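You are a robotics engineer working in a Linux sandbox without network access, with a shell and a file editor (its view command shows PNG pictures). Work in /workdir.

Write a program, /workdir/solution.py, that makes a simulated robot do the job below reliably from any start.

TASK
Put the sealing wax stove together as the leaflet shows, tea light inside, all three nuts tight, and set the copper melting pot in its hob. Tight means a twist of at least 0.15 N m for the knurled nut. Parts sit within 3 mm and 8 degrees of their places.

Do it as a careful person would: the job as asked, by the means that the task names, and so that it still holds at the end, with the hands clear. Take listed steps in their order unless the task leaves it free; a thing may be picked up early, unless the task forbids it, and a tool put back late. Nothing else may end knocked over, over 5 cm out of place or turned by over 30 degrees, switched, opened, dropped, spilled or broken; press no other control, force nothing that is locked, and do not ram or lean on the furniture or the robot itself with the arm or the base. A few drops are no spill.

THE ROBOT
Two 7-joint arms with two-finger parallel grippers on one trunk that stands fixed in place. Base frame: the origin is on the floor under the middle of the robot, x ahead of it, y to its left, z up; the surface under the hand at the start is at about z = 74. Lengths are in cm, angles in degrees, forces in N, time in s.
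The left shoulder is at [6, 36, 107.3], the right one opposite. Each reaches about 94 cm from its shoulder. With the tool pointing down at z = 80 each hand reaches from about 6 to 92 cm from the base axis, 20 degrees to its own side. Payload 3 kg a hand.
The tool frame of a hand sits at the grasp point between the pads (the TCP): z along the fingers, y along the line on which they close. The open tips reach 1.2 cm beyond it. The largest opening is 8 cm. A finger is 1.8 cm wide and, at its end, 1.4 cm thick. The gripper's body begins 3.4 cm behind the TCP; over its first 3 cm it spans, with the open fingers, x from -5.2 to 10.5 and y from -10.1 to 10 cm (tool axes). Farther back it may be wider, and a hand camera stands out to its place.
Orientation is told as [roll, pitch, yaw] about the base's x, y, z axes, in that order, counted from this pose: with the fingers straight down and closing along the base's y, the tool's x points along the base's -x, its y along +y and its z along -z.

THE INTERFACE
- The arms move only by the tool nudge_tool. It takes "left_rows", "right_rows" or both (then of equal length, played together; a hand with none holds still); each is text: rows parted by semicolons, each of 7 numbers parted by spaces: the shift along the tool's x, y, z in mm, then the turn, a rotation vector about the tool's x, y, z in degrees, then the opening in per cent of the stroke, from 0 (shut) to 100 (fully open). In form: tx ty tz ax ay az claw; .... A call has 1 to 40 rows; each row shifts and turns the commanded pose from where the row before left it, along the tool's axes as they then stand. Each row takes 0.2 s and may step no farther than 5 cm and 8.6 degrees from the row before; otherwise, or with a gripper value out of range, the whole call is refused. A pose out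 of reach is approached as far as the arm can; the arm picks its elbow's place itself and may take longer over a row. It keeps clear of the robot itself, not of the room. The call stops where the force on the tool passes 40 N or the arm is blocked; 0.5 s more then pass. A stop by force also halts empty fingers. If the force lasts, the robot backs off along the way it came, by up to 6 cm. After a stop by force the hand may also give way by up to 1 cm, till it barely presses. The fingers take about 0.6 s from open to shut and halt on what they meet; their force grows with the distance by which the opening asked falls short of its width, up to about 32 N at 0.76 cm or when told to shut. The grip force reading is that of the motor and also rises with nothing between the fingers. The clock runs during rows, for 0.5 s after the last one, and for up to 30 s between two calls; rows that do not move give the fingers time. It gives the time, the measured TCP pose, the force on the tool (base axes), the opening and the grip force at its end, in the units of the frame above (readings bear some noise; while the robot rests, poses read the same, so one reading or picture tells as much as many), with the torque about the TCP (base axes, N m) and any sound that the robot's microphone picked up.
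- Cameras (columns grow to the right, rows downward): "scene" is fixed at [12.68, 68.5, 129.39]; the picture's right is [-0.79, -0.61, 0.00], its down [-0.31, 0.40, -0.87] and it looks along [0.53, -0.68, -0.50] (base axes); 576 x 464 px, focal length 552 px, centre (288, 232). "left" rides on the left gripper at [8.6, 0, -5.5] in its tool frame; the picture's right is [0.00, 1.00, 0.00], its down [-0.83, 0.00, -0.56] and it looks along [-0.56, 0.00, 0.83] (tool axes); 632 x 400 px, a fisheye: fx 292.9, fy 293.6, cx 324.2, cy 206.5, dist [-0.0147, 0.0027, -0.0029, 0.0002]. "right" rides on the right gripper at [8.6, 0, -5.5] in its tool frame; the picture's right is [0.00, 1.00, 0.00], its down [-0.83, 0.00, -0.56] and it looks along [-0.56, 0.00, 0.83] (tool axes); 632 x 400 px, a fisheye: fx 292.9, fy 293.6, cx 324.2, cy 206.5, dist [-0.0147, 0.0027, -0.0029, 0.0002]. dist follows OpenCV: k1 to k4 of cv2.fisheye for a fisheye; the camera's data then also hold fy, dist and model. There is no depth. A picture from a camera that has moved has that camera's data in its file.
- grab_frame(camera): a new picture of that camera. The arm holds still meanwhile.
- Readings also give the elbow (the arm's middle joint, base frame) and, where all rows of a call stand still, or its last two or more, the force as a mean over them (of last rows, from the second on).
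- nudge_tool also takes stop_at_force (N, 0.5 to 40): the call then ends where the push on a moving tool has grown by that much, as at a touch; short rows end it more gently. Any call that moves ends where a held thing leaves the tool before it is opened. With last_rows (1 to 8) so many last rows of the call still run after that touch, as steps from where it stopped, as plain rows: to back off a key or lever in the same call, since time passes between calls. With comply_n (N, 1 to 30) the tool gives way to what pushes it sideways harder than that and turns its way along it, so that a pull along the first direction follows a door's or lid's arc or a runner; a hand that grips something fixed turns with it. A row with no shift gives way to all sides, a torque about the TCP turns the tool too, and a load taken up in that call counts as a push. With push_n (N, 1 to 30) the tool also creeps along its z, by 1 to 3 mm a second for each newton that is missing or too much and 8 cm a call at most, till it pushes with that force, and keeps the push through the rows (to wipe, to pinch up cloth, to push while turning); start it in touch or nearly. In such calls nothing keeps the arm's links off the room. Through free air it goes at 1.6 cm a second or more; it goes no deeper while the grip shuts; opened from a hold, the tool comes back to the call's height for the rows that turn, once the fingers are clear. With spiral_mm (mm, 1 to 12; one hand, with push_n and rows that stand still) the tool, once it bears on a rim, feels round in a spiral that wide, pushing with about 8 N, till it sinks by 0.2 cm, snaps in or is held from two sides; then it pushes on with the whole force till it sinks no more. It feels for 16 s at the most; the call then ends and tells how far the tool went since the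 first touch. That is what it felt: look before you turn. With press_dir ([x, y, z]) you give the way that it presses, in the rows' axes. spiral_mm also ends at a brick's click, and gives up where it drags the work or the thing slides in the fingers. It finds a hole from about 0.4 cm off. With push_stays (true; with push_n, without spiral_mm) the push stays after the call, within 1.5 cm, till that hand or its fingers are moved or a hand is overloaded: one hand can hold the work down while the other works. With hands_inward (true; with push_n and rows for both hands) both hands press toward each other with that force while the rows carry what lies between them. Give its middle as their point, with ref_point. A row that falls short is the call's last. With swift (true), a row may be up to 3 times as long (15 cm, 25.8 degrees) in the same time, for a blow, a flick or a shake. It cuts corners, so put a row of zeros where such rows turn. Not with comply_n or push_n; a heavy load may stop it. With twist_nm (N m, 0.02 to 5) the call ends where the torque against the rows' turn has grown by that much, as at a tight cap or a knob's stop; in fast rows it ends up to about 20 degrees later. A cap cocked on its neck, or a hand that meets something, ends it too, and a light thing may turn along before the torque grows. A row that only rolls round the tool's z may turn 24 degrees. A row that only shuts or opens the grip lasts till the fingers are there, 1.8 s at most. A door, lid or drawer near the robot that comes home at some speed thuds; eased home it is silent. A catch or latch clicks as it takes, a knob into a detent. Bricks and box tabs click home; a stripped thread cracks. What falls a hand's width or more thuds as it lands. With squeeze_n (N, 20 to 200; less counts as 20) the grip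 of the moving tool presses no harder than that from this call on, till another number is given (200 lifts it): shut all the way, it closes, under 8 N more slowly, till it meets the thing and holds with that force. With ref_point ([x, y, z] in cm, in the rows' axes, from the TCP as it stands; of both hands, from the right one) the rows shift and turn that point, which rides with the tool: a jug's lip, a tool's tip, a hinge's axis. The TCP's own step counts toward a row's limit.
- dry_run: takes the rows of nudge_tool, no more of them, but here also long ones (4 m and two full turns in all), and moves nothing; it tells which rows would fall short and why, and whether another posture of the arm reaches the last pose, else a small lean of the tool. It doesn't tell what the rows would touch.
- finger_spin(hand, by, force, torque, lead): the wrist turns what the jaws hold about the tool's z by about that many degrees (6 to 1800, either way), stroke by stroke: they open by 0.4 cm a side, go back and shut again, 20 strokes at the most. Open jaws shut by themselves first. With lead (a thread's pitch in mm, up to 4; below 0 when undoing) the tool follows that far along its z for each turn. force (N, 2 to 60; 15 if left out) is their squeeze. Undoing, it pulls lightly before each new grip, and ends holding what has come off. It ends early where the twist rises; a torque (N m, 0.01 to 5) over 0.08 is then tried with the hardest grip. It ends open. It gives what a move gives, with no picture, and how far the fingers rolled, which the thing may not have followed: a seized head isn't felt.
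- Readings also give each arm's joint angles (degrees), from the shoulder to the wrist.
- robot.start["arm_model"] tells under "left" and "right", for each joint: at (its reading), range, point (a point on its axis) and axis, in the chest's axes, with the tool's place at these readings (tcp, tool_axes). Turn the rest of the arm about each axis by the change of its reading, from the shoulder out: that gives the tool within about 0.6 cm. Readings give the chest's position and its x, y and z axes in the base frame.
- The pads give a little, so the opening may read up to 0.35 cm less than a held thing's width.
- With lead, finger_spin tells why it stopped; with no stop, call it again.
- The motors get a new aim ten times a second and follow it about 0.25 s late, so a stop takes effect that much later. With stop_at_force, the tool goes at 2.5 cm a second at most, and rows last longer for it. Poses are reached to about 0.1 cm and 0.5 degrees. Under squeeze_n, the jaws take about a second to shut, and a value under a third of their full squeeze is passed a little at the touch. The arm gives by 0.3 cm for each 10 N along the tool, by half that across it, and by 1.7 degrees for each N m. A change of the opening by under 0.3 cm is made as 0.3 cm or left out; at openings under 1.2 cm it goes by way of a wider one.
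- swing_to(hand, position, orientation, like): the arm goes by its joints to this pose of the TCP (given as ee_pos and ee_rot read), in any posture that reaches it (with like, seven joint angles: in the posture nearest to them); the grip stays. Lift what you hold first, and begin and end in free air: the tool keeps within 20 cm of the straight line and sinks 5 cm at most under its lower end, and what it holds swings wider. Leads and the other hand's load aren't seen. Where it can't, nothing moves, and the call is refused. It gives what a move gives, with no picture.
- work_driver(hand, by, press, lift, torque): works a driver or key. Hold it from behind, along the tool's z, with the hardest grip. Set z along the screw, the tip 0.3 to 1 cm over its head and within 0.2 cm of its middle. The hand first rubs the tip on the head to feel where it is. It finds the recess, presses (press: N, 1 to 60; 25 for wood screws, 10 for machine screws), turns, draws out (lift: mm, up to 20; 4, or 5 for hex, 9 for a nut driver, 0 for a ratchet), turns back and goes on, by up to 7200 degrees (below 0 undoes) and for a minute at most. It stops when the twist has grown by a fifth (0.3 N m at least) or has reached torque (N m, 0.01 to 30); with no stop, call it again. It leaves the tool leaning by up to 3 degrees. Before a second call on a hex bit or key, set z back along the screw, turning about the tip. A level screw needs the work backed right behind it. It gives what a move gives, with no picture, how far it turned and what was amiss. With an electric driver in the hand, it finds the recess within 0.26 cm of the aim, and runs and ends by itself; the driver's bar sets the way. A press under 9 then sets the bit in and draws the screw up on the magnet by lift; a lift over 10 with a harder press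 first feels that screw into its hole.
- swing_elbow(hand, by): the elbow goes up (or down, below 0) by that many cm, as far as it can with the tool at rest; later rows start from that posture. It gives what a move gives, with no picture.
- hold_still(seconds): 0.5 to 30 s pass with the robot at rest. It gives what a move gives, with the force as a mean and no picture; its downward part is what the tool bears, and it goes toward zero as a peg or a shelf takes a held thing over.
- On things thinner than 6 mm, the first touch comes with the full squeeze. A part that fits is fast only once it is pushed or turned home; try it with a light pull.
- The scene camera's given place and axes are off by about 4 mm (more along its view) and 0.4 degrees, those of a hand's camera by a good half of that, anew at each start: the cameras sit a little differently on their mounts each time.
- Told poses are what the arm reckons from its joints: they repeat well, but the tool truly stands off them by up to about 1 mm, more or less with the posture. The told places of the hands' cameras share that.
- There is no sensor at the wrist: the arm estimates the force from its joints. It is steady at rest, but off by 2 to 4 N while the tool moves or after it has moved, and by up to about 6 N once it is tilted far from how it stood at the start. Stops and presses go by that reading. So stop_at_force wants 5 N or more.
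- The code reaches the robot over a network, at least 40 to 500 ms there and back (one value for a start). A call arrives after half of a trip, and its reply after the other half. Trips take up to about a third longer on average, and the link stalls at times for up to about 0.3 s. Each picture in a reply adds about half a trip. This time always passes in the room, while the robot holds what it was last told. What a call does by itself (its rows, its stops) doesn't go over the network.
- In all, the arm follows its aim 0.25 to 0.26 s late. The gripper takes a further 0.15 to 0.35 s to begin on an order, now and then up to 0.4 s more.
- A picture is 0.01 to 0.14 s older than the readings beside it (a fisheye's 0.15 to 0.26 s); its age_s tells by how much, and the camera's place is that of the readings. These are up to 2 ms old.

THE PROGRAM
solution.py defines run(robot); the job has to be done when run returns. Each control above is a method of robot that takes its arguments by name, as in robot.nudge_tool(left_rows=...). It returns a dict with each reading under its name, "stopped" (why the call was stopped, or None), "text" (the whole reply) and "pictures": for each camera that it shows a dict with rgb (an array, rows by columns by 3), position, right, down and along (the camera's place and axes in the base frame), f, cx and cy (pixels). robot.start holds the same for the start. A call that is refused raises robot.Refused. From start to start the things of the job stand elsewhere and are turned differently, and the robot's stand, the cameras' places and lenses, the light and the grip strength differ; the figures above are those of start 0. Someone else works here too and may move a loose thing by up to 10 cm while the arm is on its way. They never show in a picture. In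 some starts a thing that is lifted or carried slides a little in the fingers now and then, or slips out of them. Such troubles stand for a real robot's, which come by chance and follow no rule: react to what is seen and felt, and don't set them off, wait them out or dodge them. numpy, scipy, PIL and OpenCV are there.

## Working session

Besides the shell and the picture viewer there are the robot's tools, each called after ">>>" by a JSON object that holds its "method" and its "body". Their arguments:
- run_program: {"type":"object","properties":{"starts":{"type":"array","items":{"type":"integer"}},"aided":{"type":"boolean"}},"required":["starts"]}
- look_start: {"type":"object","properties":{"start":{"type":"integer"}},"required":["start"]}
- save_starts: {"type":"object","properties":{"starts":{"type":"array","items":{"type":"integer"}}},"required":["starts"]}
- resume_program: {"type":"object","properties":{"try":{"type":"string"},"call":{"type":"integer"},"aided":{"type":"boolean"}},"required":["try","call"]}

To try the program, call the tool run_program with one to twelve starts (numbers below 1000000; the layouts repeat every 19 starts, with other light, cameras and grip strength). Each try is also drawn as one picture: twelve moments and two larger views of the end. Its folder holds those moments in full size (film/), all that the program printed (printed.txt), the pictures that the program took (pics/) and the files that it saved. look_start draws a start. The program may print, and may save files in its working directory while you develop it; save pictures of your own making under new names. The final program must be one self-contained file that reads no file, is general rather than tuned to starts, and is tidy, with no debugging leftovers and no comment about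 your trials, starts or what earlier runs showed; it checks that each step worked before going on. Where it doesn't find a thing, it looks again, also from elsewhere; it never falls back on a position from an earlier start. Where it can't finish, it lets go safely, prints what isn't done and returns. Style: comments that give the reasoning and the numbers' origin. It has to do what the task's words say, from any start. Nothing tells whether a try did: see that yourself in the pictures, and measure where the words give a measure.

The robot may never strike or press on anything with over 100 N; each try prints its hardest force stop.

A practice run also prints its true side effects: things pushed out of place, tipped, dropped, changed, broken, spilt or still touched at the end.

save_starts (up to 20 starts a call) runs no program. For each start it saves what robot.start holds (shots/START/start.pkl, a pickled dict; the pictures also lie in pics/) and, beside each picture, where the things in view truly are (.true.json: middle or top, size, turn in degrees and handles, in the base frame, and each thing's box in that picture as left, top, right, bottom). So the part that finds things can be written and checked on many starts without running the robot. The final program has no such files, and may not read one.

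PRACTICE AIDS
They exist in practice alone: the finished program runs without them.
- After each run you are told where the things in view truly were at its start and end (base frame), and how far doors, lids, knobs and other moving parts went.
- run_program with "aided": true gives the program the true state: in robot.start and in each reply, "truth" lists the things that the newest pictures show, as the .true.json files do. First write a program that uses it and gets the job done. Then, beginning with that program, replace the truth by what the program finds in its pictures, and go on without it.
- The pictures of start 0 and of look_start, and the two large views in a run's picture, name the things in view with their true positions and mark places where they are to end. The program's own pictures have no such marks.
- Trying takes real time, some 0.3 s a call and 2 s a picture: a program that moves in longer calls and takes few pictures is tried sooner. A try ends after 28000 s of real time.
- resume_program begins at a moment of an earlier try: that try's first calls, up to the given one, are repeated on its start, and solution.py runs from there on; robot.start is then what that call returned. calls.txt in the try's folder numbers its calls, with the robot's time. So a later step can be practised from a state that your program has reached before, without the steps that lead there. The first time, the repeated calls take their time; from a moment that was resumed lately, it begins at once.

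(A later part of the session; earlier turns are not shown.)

View /workdir/pics/m_scene0.png

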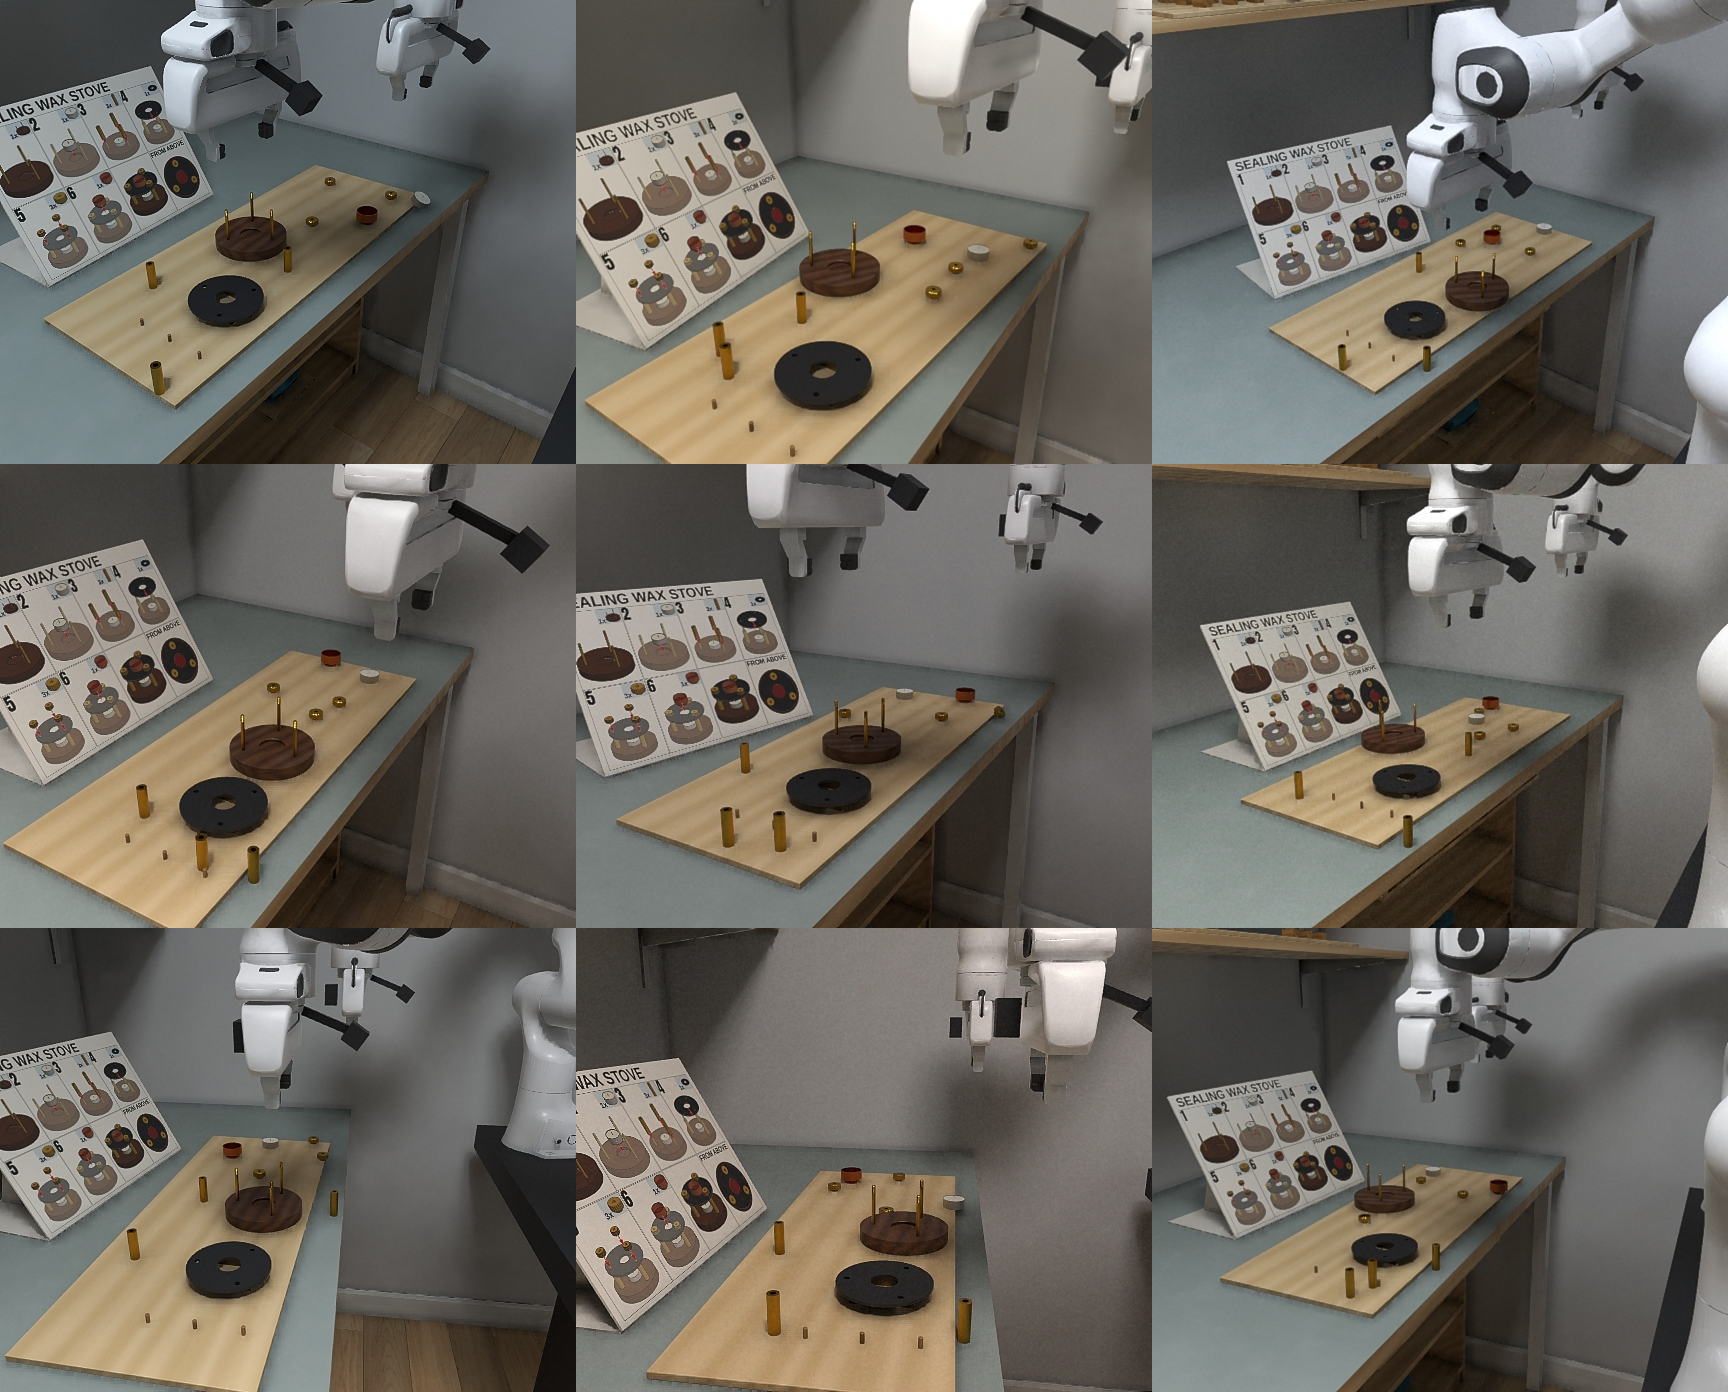

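View /workdir/pics/m_scene1.png

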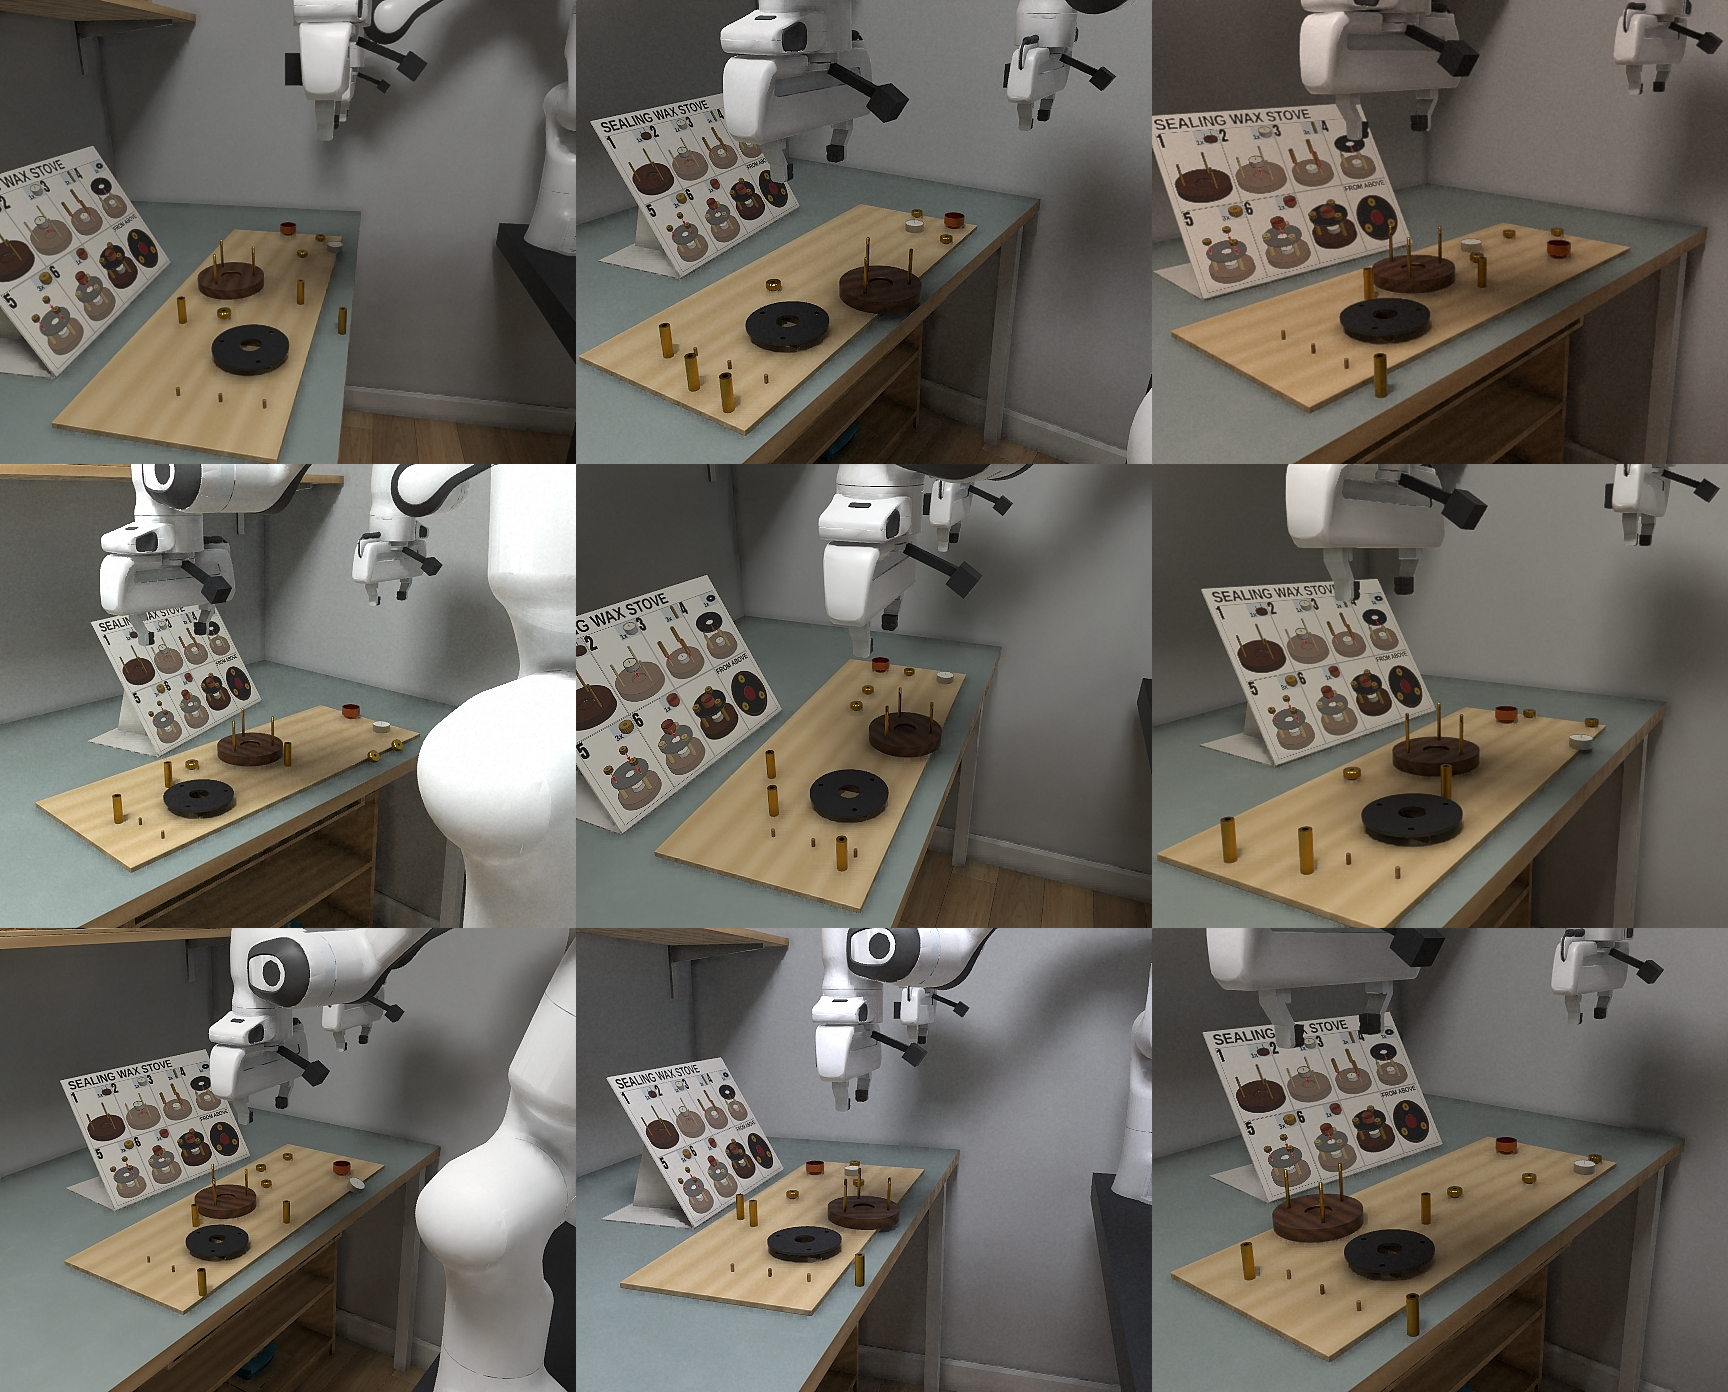

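View /workdir/pics/m_left0.png

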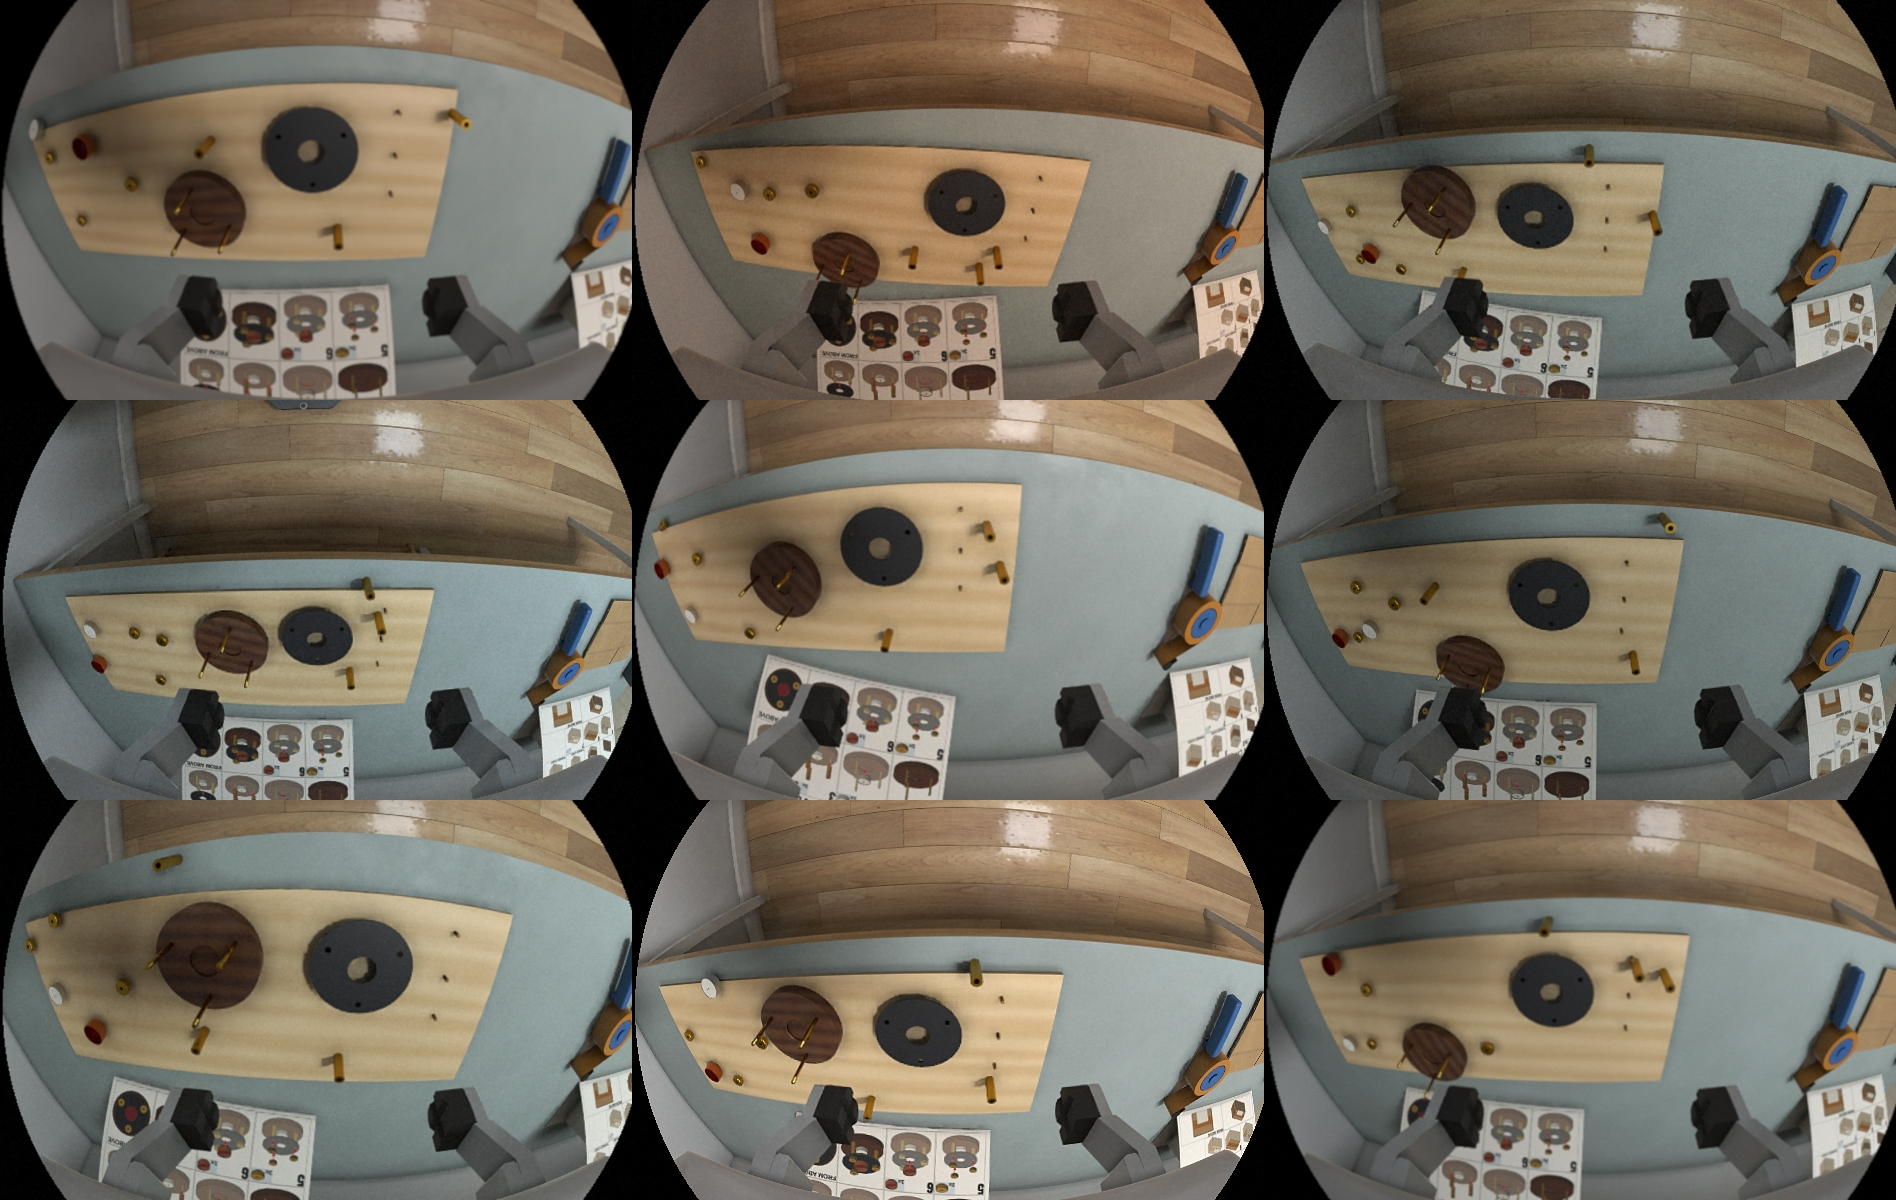

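```bash
cd /workdir; python3 - <<'E'
import re
s=None
for l in open('layouts.txt'):
    if not l.startswith(' '):
        print(); print(l.split()[0],end=': ')
    else:
        m=re.match(r'\s+(.*?) \[(.*?)\] \[(.*?)\] (\S+) (\S+)',l)
        n=m.group(1); c=eval(m.group(2)); 
        if n in('brass pillar','knurled nut'):
            print(n[:1].upper() if n[0]=='k' else 'P',c,('TILT'+m.group(5)) if m.group(5)!='0' else '',end=' ')
        elif n not in ('stove base','tea light','hob plate','copper melting pot','stove work board'): print('<<',n,c,m.group(3),'>>',end=' ')
E
```

```text
0: P (57.6, 37.5, 77.2)  P (61.6, 5.4, 77.2)  P (76.3, 22.8, 77.2)  K (61.0, -30.1, 75.6)  K (67.6, -10.2, 75.6)  K (75.3, -28.0, 75.6)  
1: P (79.8, 13.7, 77.2)  P (79.8, 28.4, 77.2)  P (84.0, 25.5, 77.2)  K (59.8, -28.0, 75.6)  K (67.0, -2.6, 75.6)  K (67.4, -11.9, 75.6)  
2: P (57.6, 30.2, 76.3)  P (68.1, 40.2, 77.2)  P (81.6, 5.7, 77.2)  K (67.4, -17.3, 75.6)  K (81.0, -22.7, 75.6)  K (82.6, -10.3, 75.6)  
3: P (53.6, 13.1, 76.3)  P (59.3, 15.2, 77.2)  P (72.1, 11.3, 77.2)  K (63.5, -30.8, 75.6)  K (64.9, -24.4, 75.6)  K (76.8, -29.6, 75.6)  
4: P (60.4, 26.5, 77.2)  P (66.4, 28.7, 77.2)  P (78.8, 11.0, 77.2)  K (53.8, -36.3, 75.1) TILT49 K (62.1, -26.7, 75.6)  K (79.5, -19.4, 75.6)  
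5: P (51.6, 32.7, 76.3)  P (61.5, -1.8, 77.2)  P (75.4, 30.4, 77.2)  K (60.7, -19.9, 75.6)  K (64.3, -11.3, 75.6)  K (72.8, -26.3, 75.6)  
6: P (51.6, 5.4, 76.3)  P (75.2, 5.0, 77.2)  P (79.8, 24.1, 77.2)  K (55.3, -17.5, 75.6)  K (58.2, -27.3, 75.6)  K (67.2, -6.5, 75.6)  
7: P (58.6, 29.4, 76.3)  P (78.5, 32.5, 77.2)  P (84.1, 11.9, 77.2)  K (70.9, -27.9, 75.6)  K (71.0, -5.8, 75.6)  K (82.5, -18.9, 75.6)  
8: P (53.1, 16.8, 76.3)  P (58.8, 28.5, 77.2)  P (60.3, 32.8, 77.2)  K (62.2, -17.6, 75.6)  K (74.5, 4.7, 75.6)  K (75.3, -23.1, 75.6)  
9: P (56.3, 15.4, 76.3)  P (64.5, 7.9, 77.2)  P (83.5, 18.0, 77.2)  K (64.3, -25.1, 75.6)  K (67.3, -14.1, 75.6)  K (76.9, 15.3, 75.6)  
10: P (56.5, 20.8, 77.2)  P (62.9, 20.1, 77.2)  P (71.2, 17.0, 77.2)  K (56.8, -39.0, 75.6)  K (68.7, -49.4, 75.6)  K (72.2, -5.4, 75.6)  
11: P (52.6, 24.1, 76.3)  P (63.2, -7.9, 77.2)  P (72.8, 6.9, 77.2)  << folding board (75.0, 5.0, 67.8) 50.0, 42.0, 0.9 >> K (69.4, -40.6, 75.6)  K (71.4, -17.1, 75.6)  K (75.9, -33.4, 75.6)  
12: P (69.1, -1.6, 77.2)  P (73.0, 33.4, 77.2)  P (78.0, 20.0, 77.2)  << folding board (80.0, 15.0, 67.8) 50.0, 42.0, 0.9 >> K (59.5, -24.3, 75.1) TILT49 K (59.5, -16.1, 75.1) TILT49 K (81.3, 12.2, 75.6)  
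13: P (58.4, 33.4, 77.2)  P (71.8, 26.8, 77.2)  P (76.9, 18.4, 77.2)  K (67.5, -29.9, 75.6)  K (72.7, -9.0, 75.6)  K (73.1, -17.1, 75.6)  
14: P (63.1, 0.2, 77.2)  P (65.9, 23.7, 77.2)  P (74.5, 25.9, 77.2)  K (57.3, -43.5, 75.6)  K (69.7, -44.0, 75.6)  K (78.4, 0.2, 75.6)  
15: P (54.2, 32.0, 77.2)  P (57.7, 2.8, 77.2)  P (71.9, 14.4, 77.2)  K (71.7, -9.2, 75.6)  K (77.5, -26.0, 75.6)  K (78.5, -16.2, 75.6)  
16: P (51.3, 25.1, 76.3)  P (75.7, 9.3, 77.2)  P (79.6, 6.7, 77.2)  K (65.2, -19.6, 75.6)  K (70.8, -34.8, 75.6)  K (75.4, -7.6, 75.6)  
17: P (51.0, 21.8, 76.3)  P (66.6, -0.2, 77.2)  P (74.1, 25.8, 77.2)  K (57.8, -40.3, 75.6)  K (62.6, -23.9, 75.6)  K (69.2, -11.1, 75.6)  
18: P (51.3, 17.9, 76.3)  P (67.3, 26.3, 77.2)  P (80.1, 6.9, 77.2)  K (53.5, 3.1, 74.9) TILT34 K (56.2, -34.3, 75.6)  K (73.7, -28.6, 75.6)  
```

```bash
cd /workdir; mkdir -p dev; cat > dev/lib0.py <<'E'
import numpy as np, cv2, pickle, time
from scipy.spatial.transform import Rotation as Rot
R0=np.diag([-1.,1,-1])
def rot(rpy): return Rot.from_euler('xyz',rpy,degrees=True).as_matrix()@R0
class Bot:
    def __init__(s,robot):
        s.r=robot; s.last=robot.start; s.claw={'left':100,'right':100}; s.log=[]
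    def pose(s,h): return np.array(s.last[h+'_ee_pos'],float),rot(s.last[h+'_ee_rot'])
    def rows(s,h,p,R,claw=None,step=4.0,astep=8.0,start=None):
        p0,Ra=start or s.pose(h); p=np.array(p,float)
        rv=Rot.from_matrix(Ra.T@R).as_rotvec(degrees=True)
        n=max(1,int(np.ceil(max(np.linalg.norm(p-p0)/step,np.linalg.norm(rv)/astep))))
        out=[];Rc=Ra
        c=s.claw[h] if claw is None else claw
        for i in range(n):
            d=Rc.T@(p-p0)/n*10
            out.append([*d,*(rv/n),c]); Rc=Rc@Rot.from_rotvec(rv/n,degrees=True).as_matrix()
        return out
    def send(s,h,rows,**k):
        for i in range(0,len(rows),40):
            s.last=s.r.nudge_tool(**{h+'_rows':'; '.join(' '.join('%.3f'%v for v in r) for r in rows[i:i+40])},**k)
            if s.last['stopped']: print('STOP',s.last['stopped']); break
        s.claw[h]=rows[-1][6]
        return s.last
    def go(s,h,p,rpy=(0,0,0),claw=None,step=4.0,astep=8.0,**k):
        R=rot(rpy) if np.size(rpy)==3 else rpy
        r=s.send(h,s.rows(h,p,R,claw,step,astep),**k)
        s.show(h,p); return r
    def grip(s,h,c,**k):
        r=s.send(h,[[0,0,0,0,0,0,c]],**k); s.show(h); return r
    def show(s,h,p=None):
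        r=s.last
        print('t%.1f'%r['time'],h,'aim',None if p is None else np.round(p,2),'pos',r[h+'_ee_pos'],r[h+'_ee_rot'],'F',r[h+'_force'],'T',r[h+'_torque'],'op',r[h+'_opening'],r[h+'_grasp_force'],list(r.get('pictures',{})))
    def snap(s,cam,tag=''):
        r=s.r.grab_frame(camera=cam)
        s.log.append((tag,cam,r)); return r['pictures'][cam]
    def save(s,name='log.pkl'): pickle.dump(s.log,open(name,'wb'))
def things(r,name): return [t for t in r['truth'] if t['name']==name]
E
cat > dev/e1.py <<'E'
def run(robot):
    b=Bot(robot)
    print(robot.start.keys()); print(robot.start['truth'] if 'truth' in robot.start else None)
    r=b.go('right',[45,-35,104]); print(r['text']); print(r.keys())
    b.go('left',[72,14,100],[0,-25,0]); p=b.snap('left'); print(b.log[-1][2]['text']); print(b.log[-1][2].keys())
    for y in (18,8,-2):
        b.go('left',[84,y,101],[0,-30,0]); b.snap('left')
        b.go('left',[80,y,91],[0,-30,0]); b.snap('left')
    b.go('left',[72,10,100])
    b.go('left',[72.6,2.4,90]); b.snap('left')
    b.go('left',[72.6,2.4,86]); b.snap('left')
    b.go('left',[63.1,19.1,88]); b.snap('left')
    b.go('left',[63.1,19.1,82]); b.snap('left')
    b.go('left',[76.3,22.8,88]);
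    b.go('left',[76.3,22.8,82]); b.snap('left')
    b.go('left',[60,25,100]);
    for x,y in ((59.7,-17.8),(55,-32.3),(67.6,-10.2)):
        b.go('right',[x,y,88]); b.snap('right')
        b.go('right',[x,y,80.5]); b.snap('right')
        b.go('right',[x,y,88]);
    b.save()
E
cat dev/lib0.py dev/e1.py > solution.py
```

```text
(no output)
```

>>> {"method": "run_program", "body": {"starts": [0], "aided": true}}

```text
start 0: the program ran to its end; ended at 46 s after 43 calls; force stops 0; side effects: none; picture: runs/003_start0/film.png
truly, at the start (base frame, cm): stove base middle [72.6, 2.4, 79.0], turned 97.0 degrees; tea light middle [55.0, -32.3, 75.5], turned -132.0 degrees; brass pillar middle [76.3, 22.8, 77.2], turned -6.0 degrees; brass pillar middle [61.6, 5.4, 77.2], turned 179.0 degrees; brass pillar middle [57.6, 37.5, 77.2], turned -109.0 degrees; hob plate middle [63.1, 19.1, 76.5], turned -89.0 degrees; copper melting pot middle [59.7, -17.8, 76.2], turned -150.0 degrees; knurled nut middle [67.6, -10.2, 75.6], turned -79.0 degrees; knurled nut middle [61.0, -30.1, 75.6], turned -116.0 degrees; knurled nut middle [75.3, -28.0, 75.6], turned -55.0 degrees; stove work board middle [69.5, 1.2, 75.1], turned -89.0 degrees
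truly, at the end (base frame, cm): stove base middle [72.6, 2.4, 79.0], turned 97.0 degrees; tea light middle [55.0, -32.3, 75.5], turned -132.0 degrees; brass pillar middle [76.3, 22.8, 77.2], turned -6.0 degrees; brass pillar middle [61.6, 5.4, 77.2], turned 179.0 degrees; brass pillar middle [57.6, 37.5, 77.2], turned -109.0 degrees; hob plate middle [63.1, 19.1, 76.5], turned -89.0 degrees; copper melting pot middle [59.7, -17.8, 76.2], turned -150.0 degrees; knurled nut middle [67.6, -10.2, 75.6], turned -79.0 degrees; knurled nut middle [61.0, -30.1, 75.6], turned -116.0 degrees; knurled nut middle [75.3, -28.0, 75.6], turned -55.0 degrees; stove work board middle [69.5, 1.2, 75.1], turned -89.0 degrees; stove leaflet middle [101.7, 12.7, 87.3], turned -86.0 degrees
pos [84.02, -1.97, 100.96] [-0.4, -29.7, 0.2] F [-0.5, -0.3, 1.3] T [0.06, 0.09, -0.11] op 7.99 0.0 []
t16.1 left aim [80 -2 91] pos [80.06, -1.92, 91.08] [0.2, -30.3, 0.0] F [-0.4, 1.2, 0.2] T [-0.11, 0.08, -0.27] op 7.99 0.0 []
t18.4 left aim [ 72  10 100] pos [71.95, 9.91, 99.99] [0.0, -0.2, 0.1] F [-1.2, 1.3, -1.1] T [-0.24, -0.18, -0.02] op 7.99 0.1 []
t20.1 left aim [72.6  2.4 90. ] pos [72.57, 2.41, 89.94] [0.0, 0.3, 0.0] F [0.6, -0.4, 0.1] T [0.07, 0.25, -0.19] op 7.99 0.1 []
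t21.6 left aim [72.6  2.4 86. ] pos [72.59, 2.36, 85.96] [-0.1, -0.1, 0.0] F [1.5, 0.5, -1.1] T [-0.12, 0.36, -0.13] op 7.99 0.0 []
t24.1 left aim [63.1 19.1 88. ] pos [63.16, 19.13, 88.04] [0.1, 0.0, 0.0] F [-1.3, 0.9, 0.4] T [-0.04, 0.0, -0.2] op 7.99 0.1 []
t25.6 left aim [63.1 19.1 82. ] pos [63.09, 19.13, 82.03] [0.1, 0.0, 0.0] F [-0.5, 0.7, 1.0] T [-0.18, 0.04, -0.13] op 7.99 0.1 []
t27.6 left aim [76.3 22.8 88. ] pos [76.33, 22.82, 88.04] [-0.3, 0.1, -0.1] F [-0.5, 1.0, 0.3] T [-0.09, 0.07, -0.02] op 7.99 0.0 []
t28.7 left aim [76.3 22.8 82. ] pos [76.25, 22.81, 81.93] [0.0, -0.3, -0.1] F [-0.6, 0.7, -0.5] T [0.06, -0.03, 0.02] op 7.99 0.0 []
t31.2 left aim [ 60  25 100] pos [60.06, 24.9, 99.94] [0.1, -0.1, -0.1] F [0.2, 1.1, -1.2] T [-0.12, 0.12, -0.07] op 7.99 0.0 []
t33.4 right aim [ 59.7 -17.8  88. ] pos [59.68, -17.82, 87.97] [-0.1, 0.2, 0.0] F [-1.1, 0.6, 0.3] T [-0.07, -0.1, 0.04] op 7.99 0.0 []
t34.9 right aim [ 59.7 -17.8  80.5] pos [59.7, -17.78, 80.54] [0.0, 0.0, 0.0] F [-1.0, 0.2, -0.7] T [0.02, -0.07, 0.06] op 7.99 0.1 []
t36.4 right aim [ 59.7 -17.8  88. ] pos [59.69, -17.9, 87.91] [0.0, -0.2, 0.0] F [0.6, 0.7, -1.5] T [-0.05, 0.26, 0.13] op 7.99 0.2 []
t38.0 right aim [ 55.  -32.3  88. ] pos [54.93, -32.23, 87.98] [0.2, -0.2, 0.1] F [-1.0, 0.6, -1.1] T [-0.1, 0.11, 0.04] op 7.99 0.0 []
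t39.6 right aim [ 55.  -32.3  80.5] pos [55.03, -32.34, 80.55] [0.0, 0.0, 0.1] F [-0.9, 0.0, -0.3] T [0.1, 0.04, 0.05] op 7.99 0.2 []
t41.1 right aim [ 55.  -32.3  88. ] pos [55.07, -32.26, 87.97] [-0.3, 0.0, -0.4] F [-0.3, 0.9, -1.2] T [-0.16, 0.15, -0.04] op 7.99 0.0 []
t43.3 right aim [ 67.6 -10.2  88. ] pos [67.56, -10.23, 88.04] [0.2, 0.2, 0.0] F [-1.3, 1.7, -1.5] T [-0.29, -0.01, 0.0] op 7.99 0.0 []
t44.8 right aim [ 67.6 -10.2  80.5] pos [67.59, -10.11, 80.57] [-0.1, 0.0, 0.0] F [-0.9, -1.2, -0.7] T [0.2, 0.14, -0.01] op 7.99 0.1 []
t46.3 right aim [ 67.6 -10.2  88. ] pos [67.53, -10.26, 87.89] [-0.1, -0.1, 0.0] F [-0.6, 0.1, -1.4] T [0.1, 0.08, 0.02] op 7.99 0.1 []
```

```bash
cd /workdir; ls runs/003_start0 runs/003_start0/pics | head -70; head -c 5500 runs/003_start0/printed.txt | tail -c 3000; head -5 runs/003_start0/calls.txt; cat > dev/mont.py <<'E'
import sys,cv2,numpy as np,glob
def mont(files,out,cols=3,scale=1.0,crop=None,label=True):
    ims=[]
    for f in files:
        im=cv2.imread(f) if isinstance(f,str) else f
        if crop: im=im[crop[1]:crop[3],crop[0]:crop[2]]
        im=cv2.resize(im,None,fx=scale,fy=scale,interpolation=cv2.INTER_CUBIC if scale>1 else cv2.INTER_AREA)
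        if label and isinstance(f,str): cv2.putText(im,f.split('/')[-1][:-4],(3,14),0,0.5,(0,255,255),1)
        ims.append(im)
    H=max(i.shape[0] for i in ims);W=max(i.shape[1] for i in ims)
    ims=[np.pad(i,((0,H-i.shape[0]),(0,W-i.shape[1]),(0,0))) for i in ims]
    while len(ims)%cols: ims.append(ims[0]*0)
    cv2.imwrite(out,np.vstack([np.hstack(ims[i:i+cols]) for i in range(0,len(ims),cols)]))
if __name__=='__main__':
    crop=eval(sys.argv[4]) if sys.argv[4]!='-' else None
    mont(sys.argv[5:],sys.argv[1],int(sys.argv[2]),float(sys.argv[3]),crop)
E
python3 - <<'E'
import glob,cv2,sys
sys.path.insert(0,'dev'); from mont import mont
f=sorted(glob.glob('runs/003_start0/pics/*.png')); f=[x for x in f if '000_' not in x]
print(f)
mont([cv2.rotate(cv2.imread(x),cv2.ROTATE_180) for x in f[:6]],'pics/a.png',2,1.3)
mont(f[7:],'pics/b.png',3,1.0)
E
```

```text
runs/003_start0:
calls.txt
film
film.png
log.pkl
pics
printed.txt
solution.py

runs/003_start0/pics:
000_left.json
000_left.png
000_right.json
000_right.png
000_scene.json
000_scene.png
003_left.json
003_left.png
006_left.json
006_left.png
008_left.json
008_left.png
010_left.json
010_left.png
013_left.json
013_left.png
015_left.json
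015_left.png
017_left.json
017_left.png
021_left.json
021_left.png
023_left.json
023_left.png
026_left.json
026_left.png
028_left.json
028_left.png
031_left.json
031_left.png
035_right.json
035_right.png
037_right.json
037_right.png
041_right.json
041_right.png
043_right.json
043_right.png
047_right.json
047_right.png
049_right.json
049_right.png
]
right_elbow: [-0.21, -38.09, 139.3]
right joints allow a turn about the tool's z of: [160.0, -260.0]
chest position: [0.0, 0.02, 107.31]
chest axes: [[1.0, -0.0001, -0.0001], [0.0001, 1.0, -0.0001], [0.0001, 0.0001, 1.0]]
dict_keys(['stopped', 'text', 'time', 'left_ee_pos', 'left_ee_rot', 'left_force', 'left_torque', 'left_opening', 'left_grasp_force', 'left_joint angles', 'left_elbow', 'right_ee_pos', 'right_ee_rot', 'right_force', 'right_torque', 'right_opening', 'right_grasp_force', 'right_joint angles', 'right_elbow', "right joints allow a turn about the tool's z of", 'chest position', 'chest axes', 'truth', 'pictures'])
t4.4 left aim [ 72  14 100] pos [71.95, 14.07, 100.04] [0.1, -25.2, -0.1] F [0.5, -0.4, 1.2] T [0.11, 0.1, -0.05] op 7.99 0.1 []
taken
dict_keys(['stopped', 'text', 'taken', 'truth', 'pictures'])
t7.0 left aim [ 84  18 101] pos [84.07, 17.85, 100.99] [-0.1, -29.8, 0.0] F [-0.2, 0.4, 0.5] T [-0.05, 0.12, -0.26] op 7.99 0.2 []
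t8.9 left aim [80 18 91] pos [79.93, 18.03, 90.93] [-0.2, -29.8, 0.0] F [-0.1, -0.1, 0.8] T [0.09, 0.16, -0.07] op 7.99 0.0 []
t10.8 left aim [ 84   8 101] pos [83.98, 8.07, 100.97] [0.3, -30.0, -0.1] F [-0.3, 1.4, -1.5] T [-0.12, -0.06, -0.28] op 7.99 0.1 []
t12.5 left aim [80  8 91] pos [80.1, 7.92, 91.1] [0.2, -30.3, -0.1] F [0.1, 1.2, -0.1] T [0.01, 0.01, -0.22] op 7.99 0.1 []
t14.4 left aim [ 84  -2 101] pos [84.02, -1.97, 100.96] [-0.4, -29.7, 0.2] F [-0.5, -0.3, 1.3] T [0.06, 0.09, -0.11] op 7.99 0.0 []
t16.1 left aim [80 -2 91] pos [80.06, -1.92, 91.08] [0.2, -30.3, 0.0] F [-0.4, 1.2, 0.2] T [-0.11, 0.08, -0.27] op 7.99 0.0 []
t18.4 left aim [ 72  10 100] pos [71.95, 9.91, 99.99] [0.0, -0.2, 0.1] F [-1.2, 1.3, -1.1] T [-0.24, -0.18, -0.02] op 7.99 0.1 []
t20.1 left aim [72.6  2.4 90. ] pos [72.57, 2.41, 89.94] [0.0, 0.3, 0.0] F [0.6, -0.4, 0.1] T [0.07, 0.25, -0.19] op 7.99 0.1 []
t21.6 left aim [72.6  2.4 86. ] pos [72.59, 2.36, 85.96] [-0.1, -0.1, 0.0] F [1.5, 0.5, -1.1] T [-0.12, 0.36, -0.13] op 7.99 0.0 []
t24.1 left aim [63.1 19.1 88. ] pos [63.16, 19.13, 88.04] [0.1, 0.0, 0.0] F [-1.3, 0.9, 0.4] T [-0.04, 0.0, -0.2] op 7.99 0.1 []
t25.6 left aim [63.1 19.1 82. ] pos [63.09, 19.13, 82.03] [0.1, 0.0, 0.0] F [-0.5, 0.7, 1.0] T [-0.18, 0.04, -0.13] op 7.99 0.1 []
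t27.6 left aim [76.3 22.8 88. ] pos [76.33, 22.82, 88.04] [-0.3, 0.1, -0.1] F [-0.5, 1.0, 0.3] T [-0.09, 0.07, -0.02] op 7.99 0.0 []
t28.7 left aim [76.3 22.8 82. ] pos [76.25, 22.81, 81.93] [0.0, -0.3, -0.1] F [-0.6, 0.7, -0.5] T [0.06, -0.03, 0.02] op 7.99 0.0 []
t31.2 left aim [ 60  25 100] pos [60.06, 24.9, 99.94] [0.1, -0.1, -0.1] F [0.2, 1.1, -1.2] T [-0.12, 0.12, -0.07] op 7.99 0.0 []
t33.4 right aim [ 59.7 -17.8  88. ] pos [59.68, -17.82, 87.97] [-0.1, 0.2, 0.0] F [-1.1, 0.6, 0.3] T [-0.07, -0.1, 0.04] op 7.99 0.0 []
t34.9 right aim [ 59.7 -17.8  80.5] pos [59.7, -17.78, 80.54] [0.0, 0.0, 0.0] F [-1.0, 0.2, -0.7] T [0.02, -0.07, 0.06] op 7.99 0.1 []
t36.4 right aim [ 59.7 -17.8  88. ] pos [59.69, -17.9, 87.91] [0.0, -0.2, 0.0]1 1.9 s nudge_tool
2 4.4 s nudge_tool
3 4.6 s grab_frame
4 7.0 s nudge_tool
5 7.3 s grab_frame
['runs/003_start0/pics/003_left.png', 'runs/003_start0/pics/006_left.png', 'runs/003_start0/pics/008_left.png', 'runs/003_start0/pics/010_left.png', 'runs/003_start0/pics/013_left.png', 'runs/003_start0/pics/015_left.png', 'runs/003_start0/pics/017_left.png', 'runs/003_start0/pics/021_left.png', 'runs/003_start0/pics/023_left.png', 'runs/003_start0/pics/026_left.png', 'runs/003_start0/pics/028_left.png', 'runs/003_start0/pics/031_left.png', 'runs/003_start0/pics/035_right.png', 'runs/003_start0/pics/037_right.png', 'runs/003_start0/pics/041_right.png', 'runs/003_start0/pics/043_right.png', 'runs/003_start0/pics/047_right.png', 'runs/003_start0/pics/049_right.png']
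```

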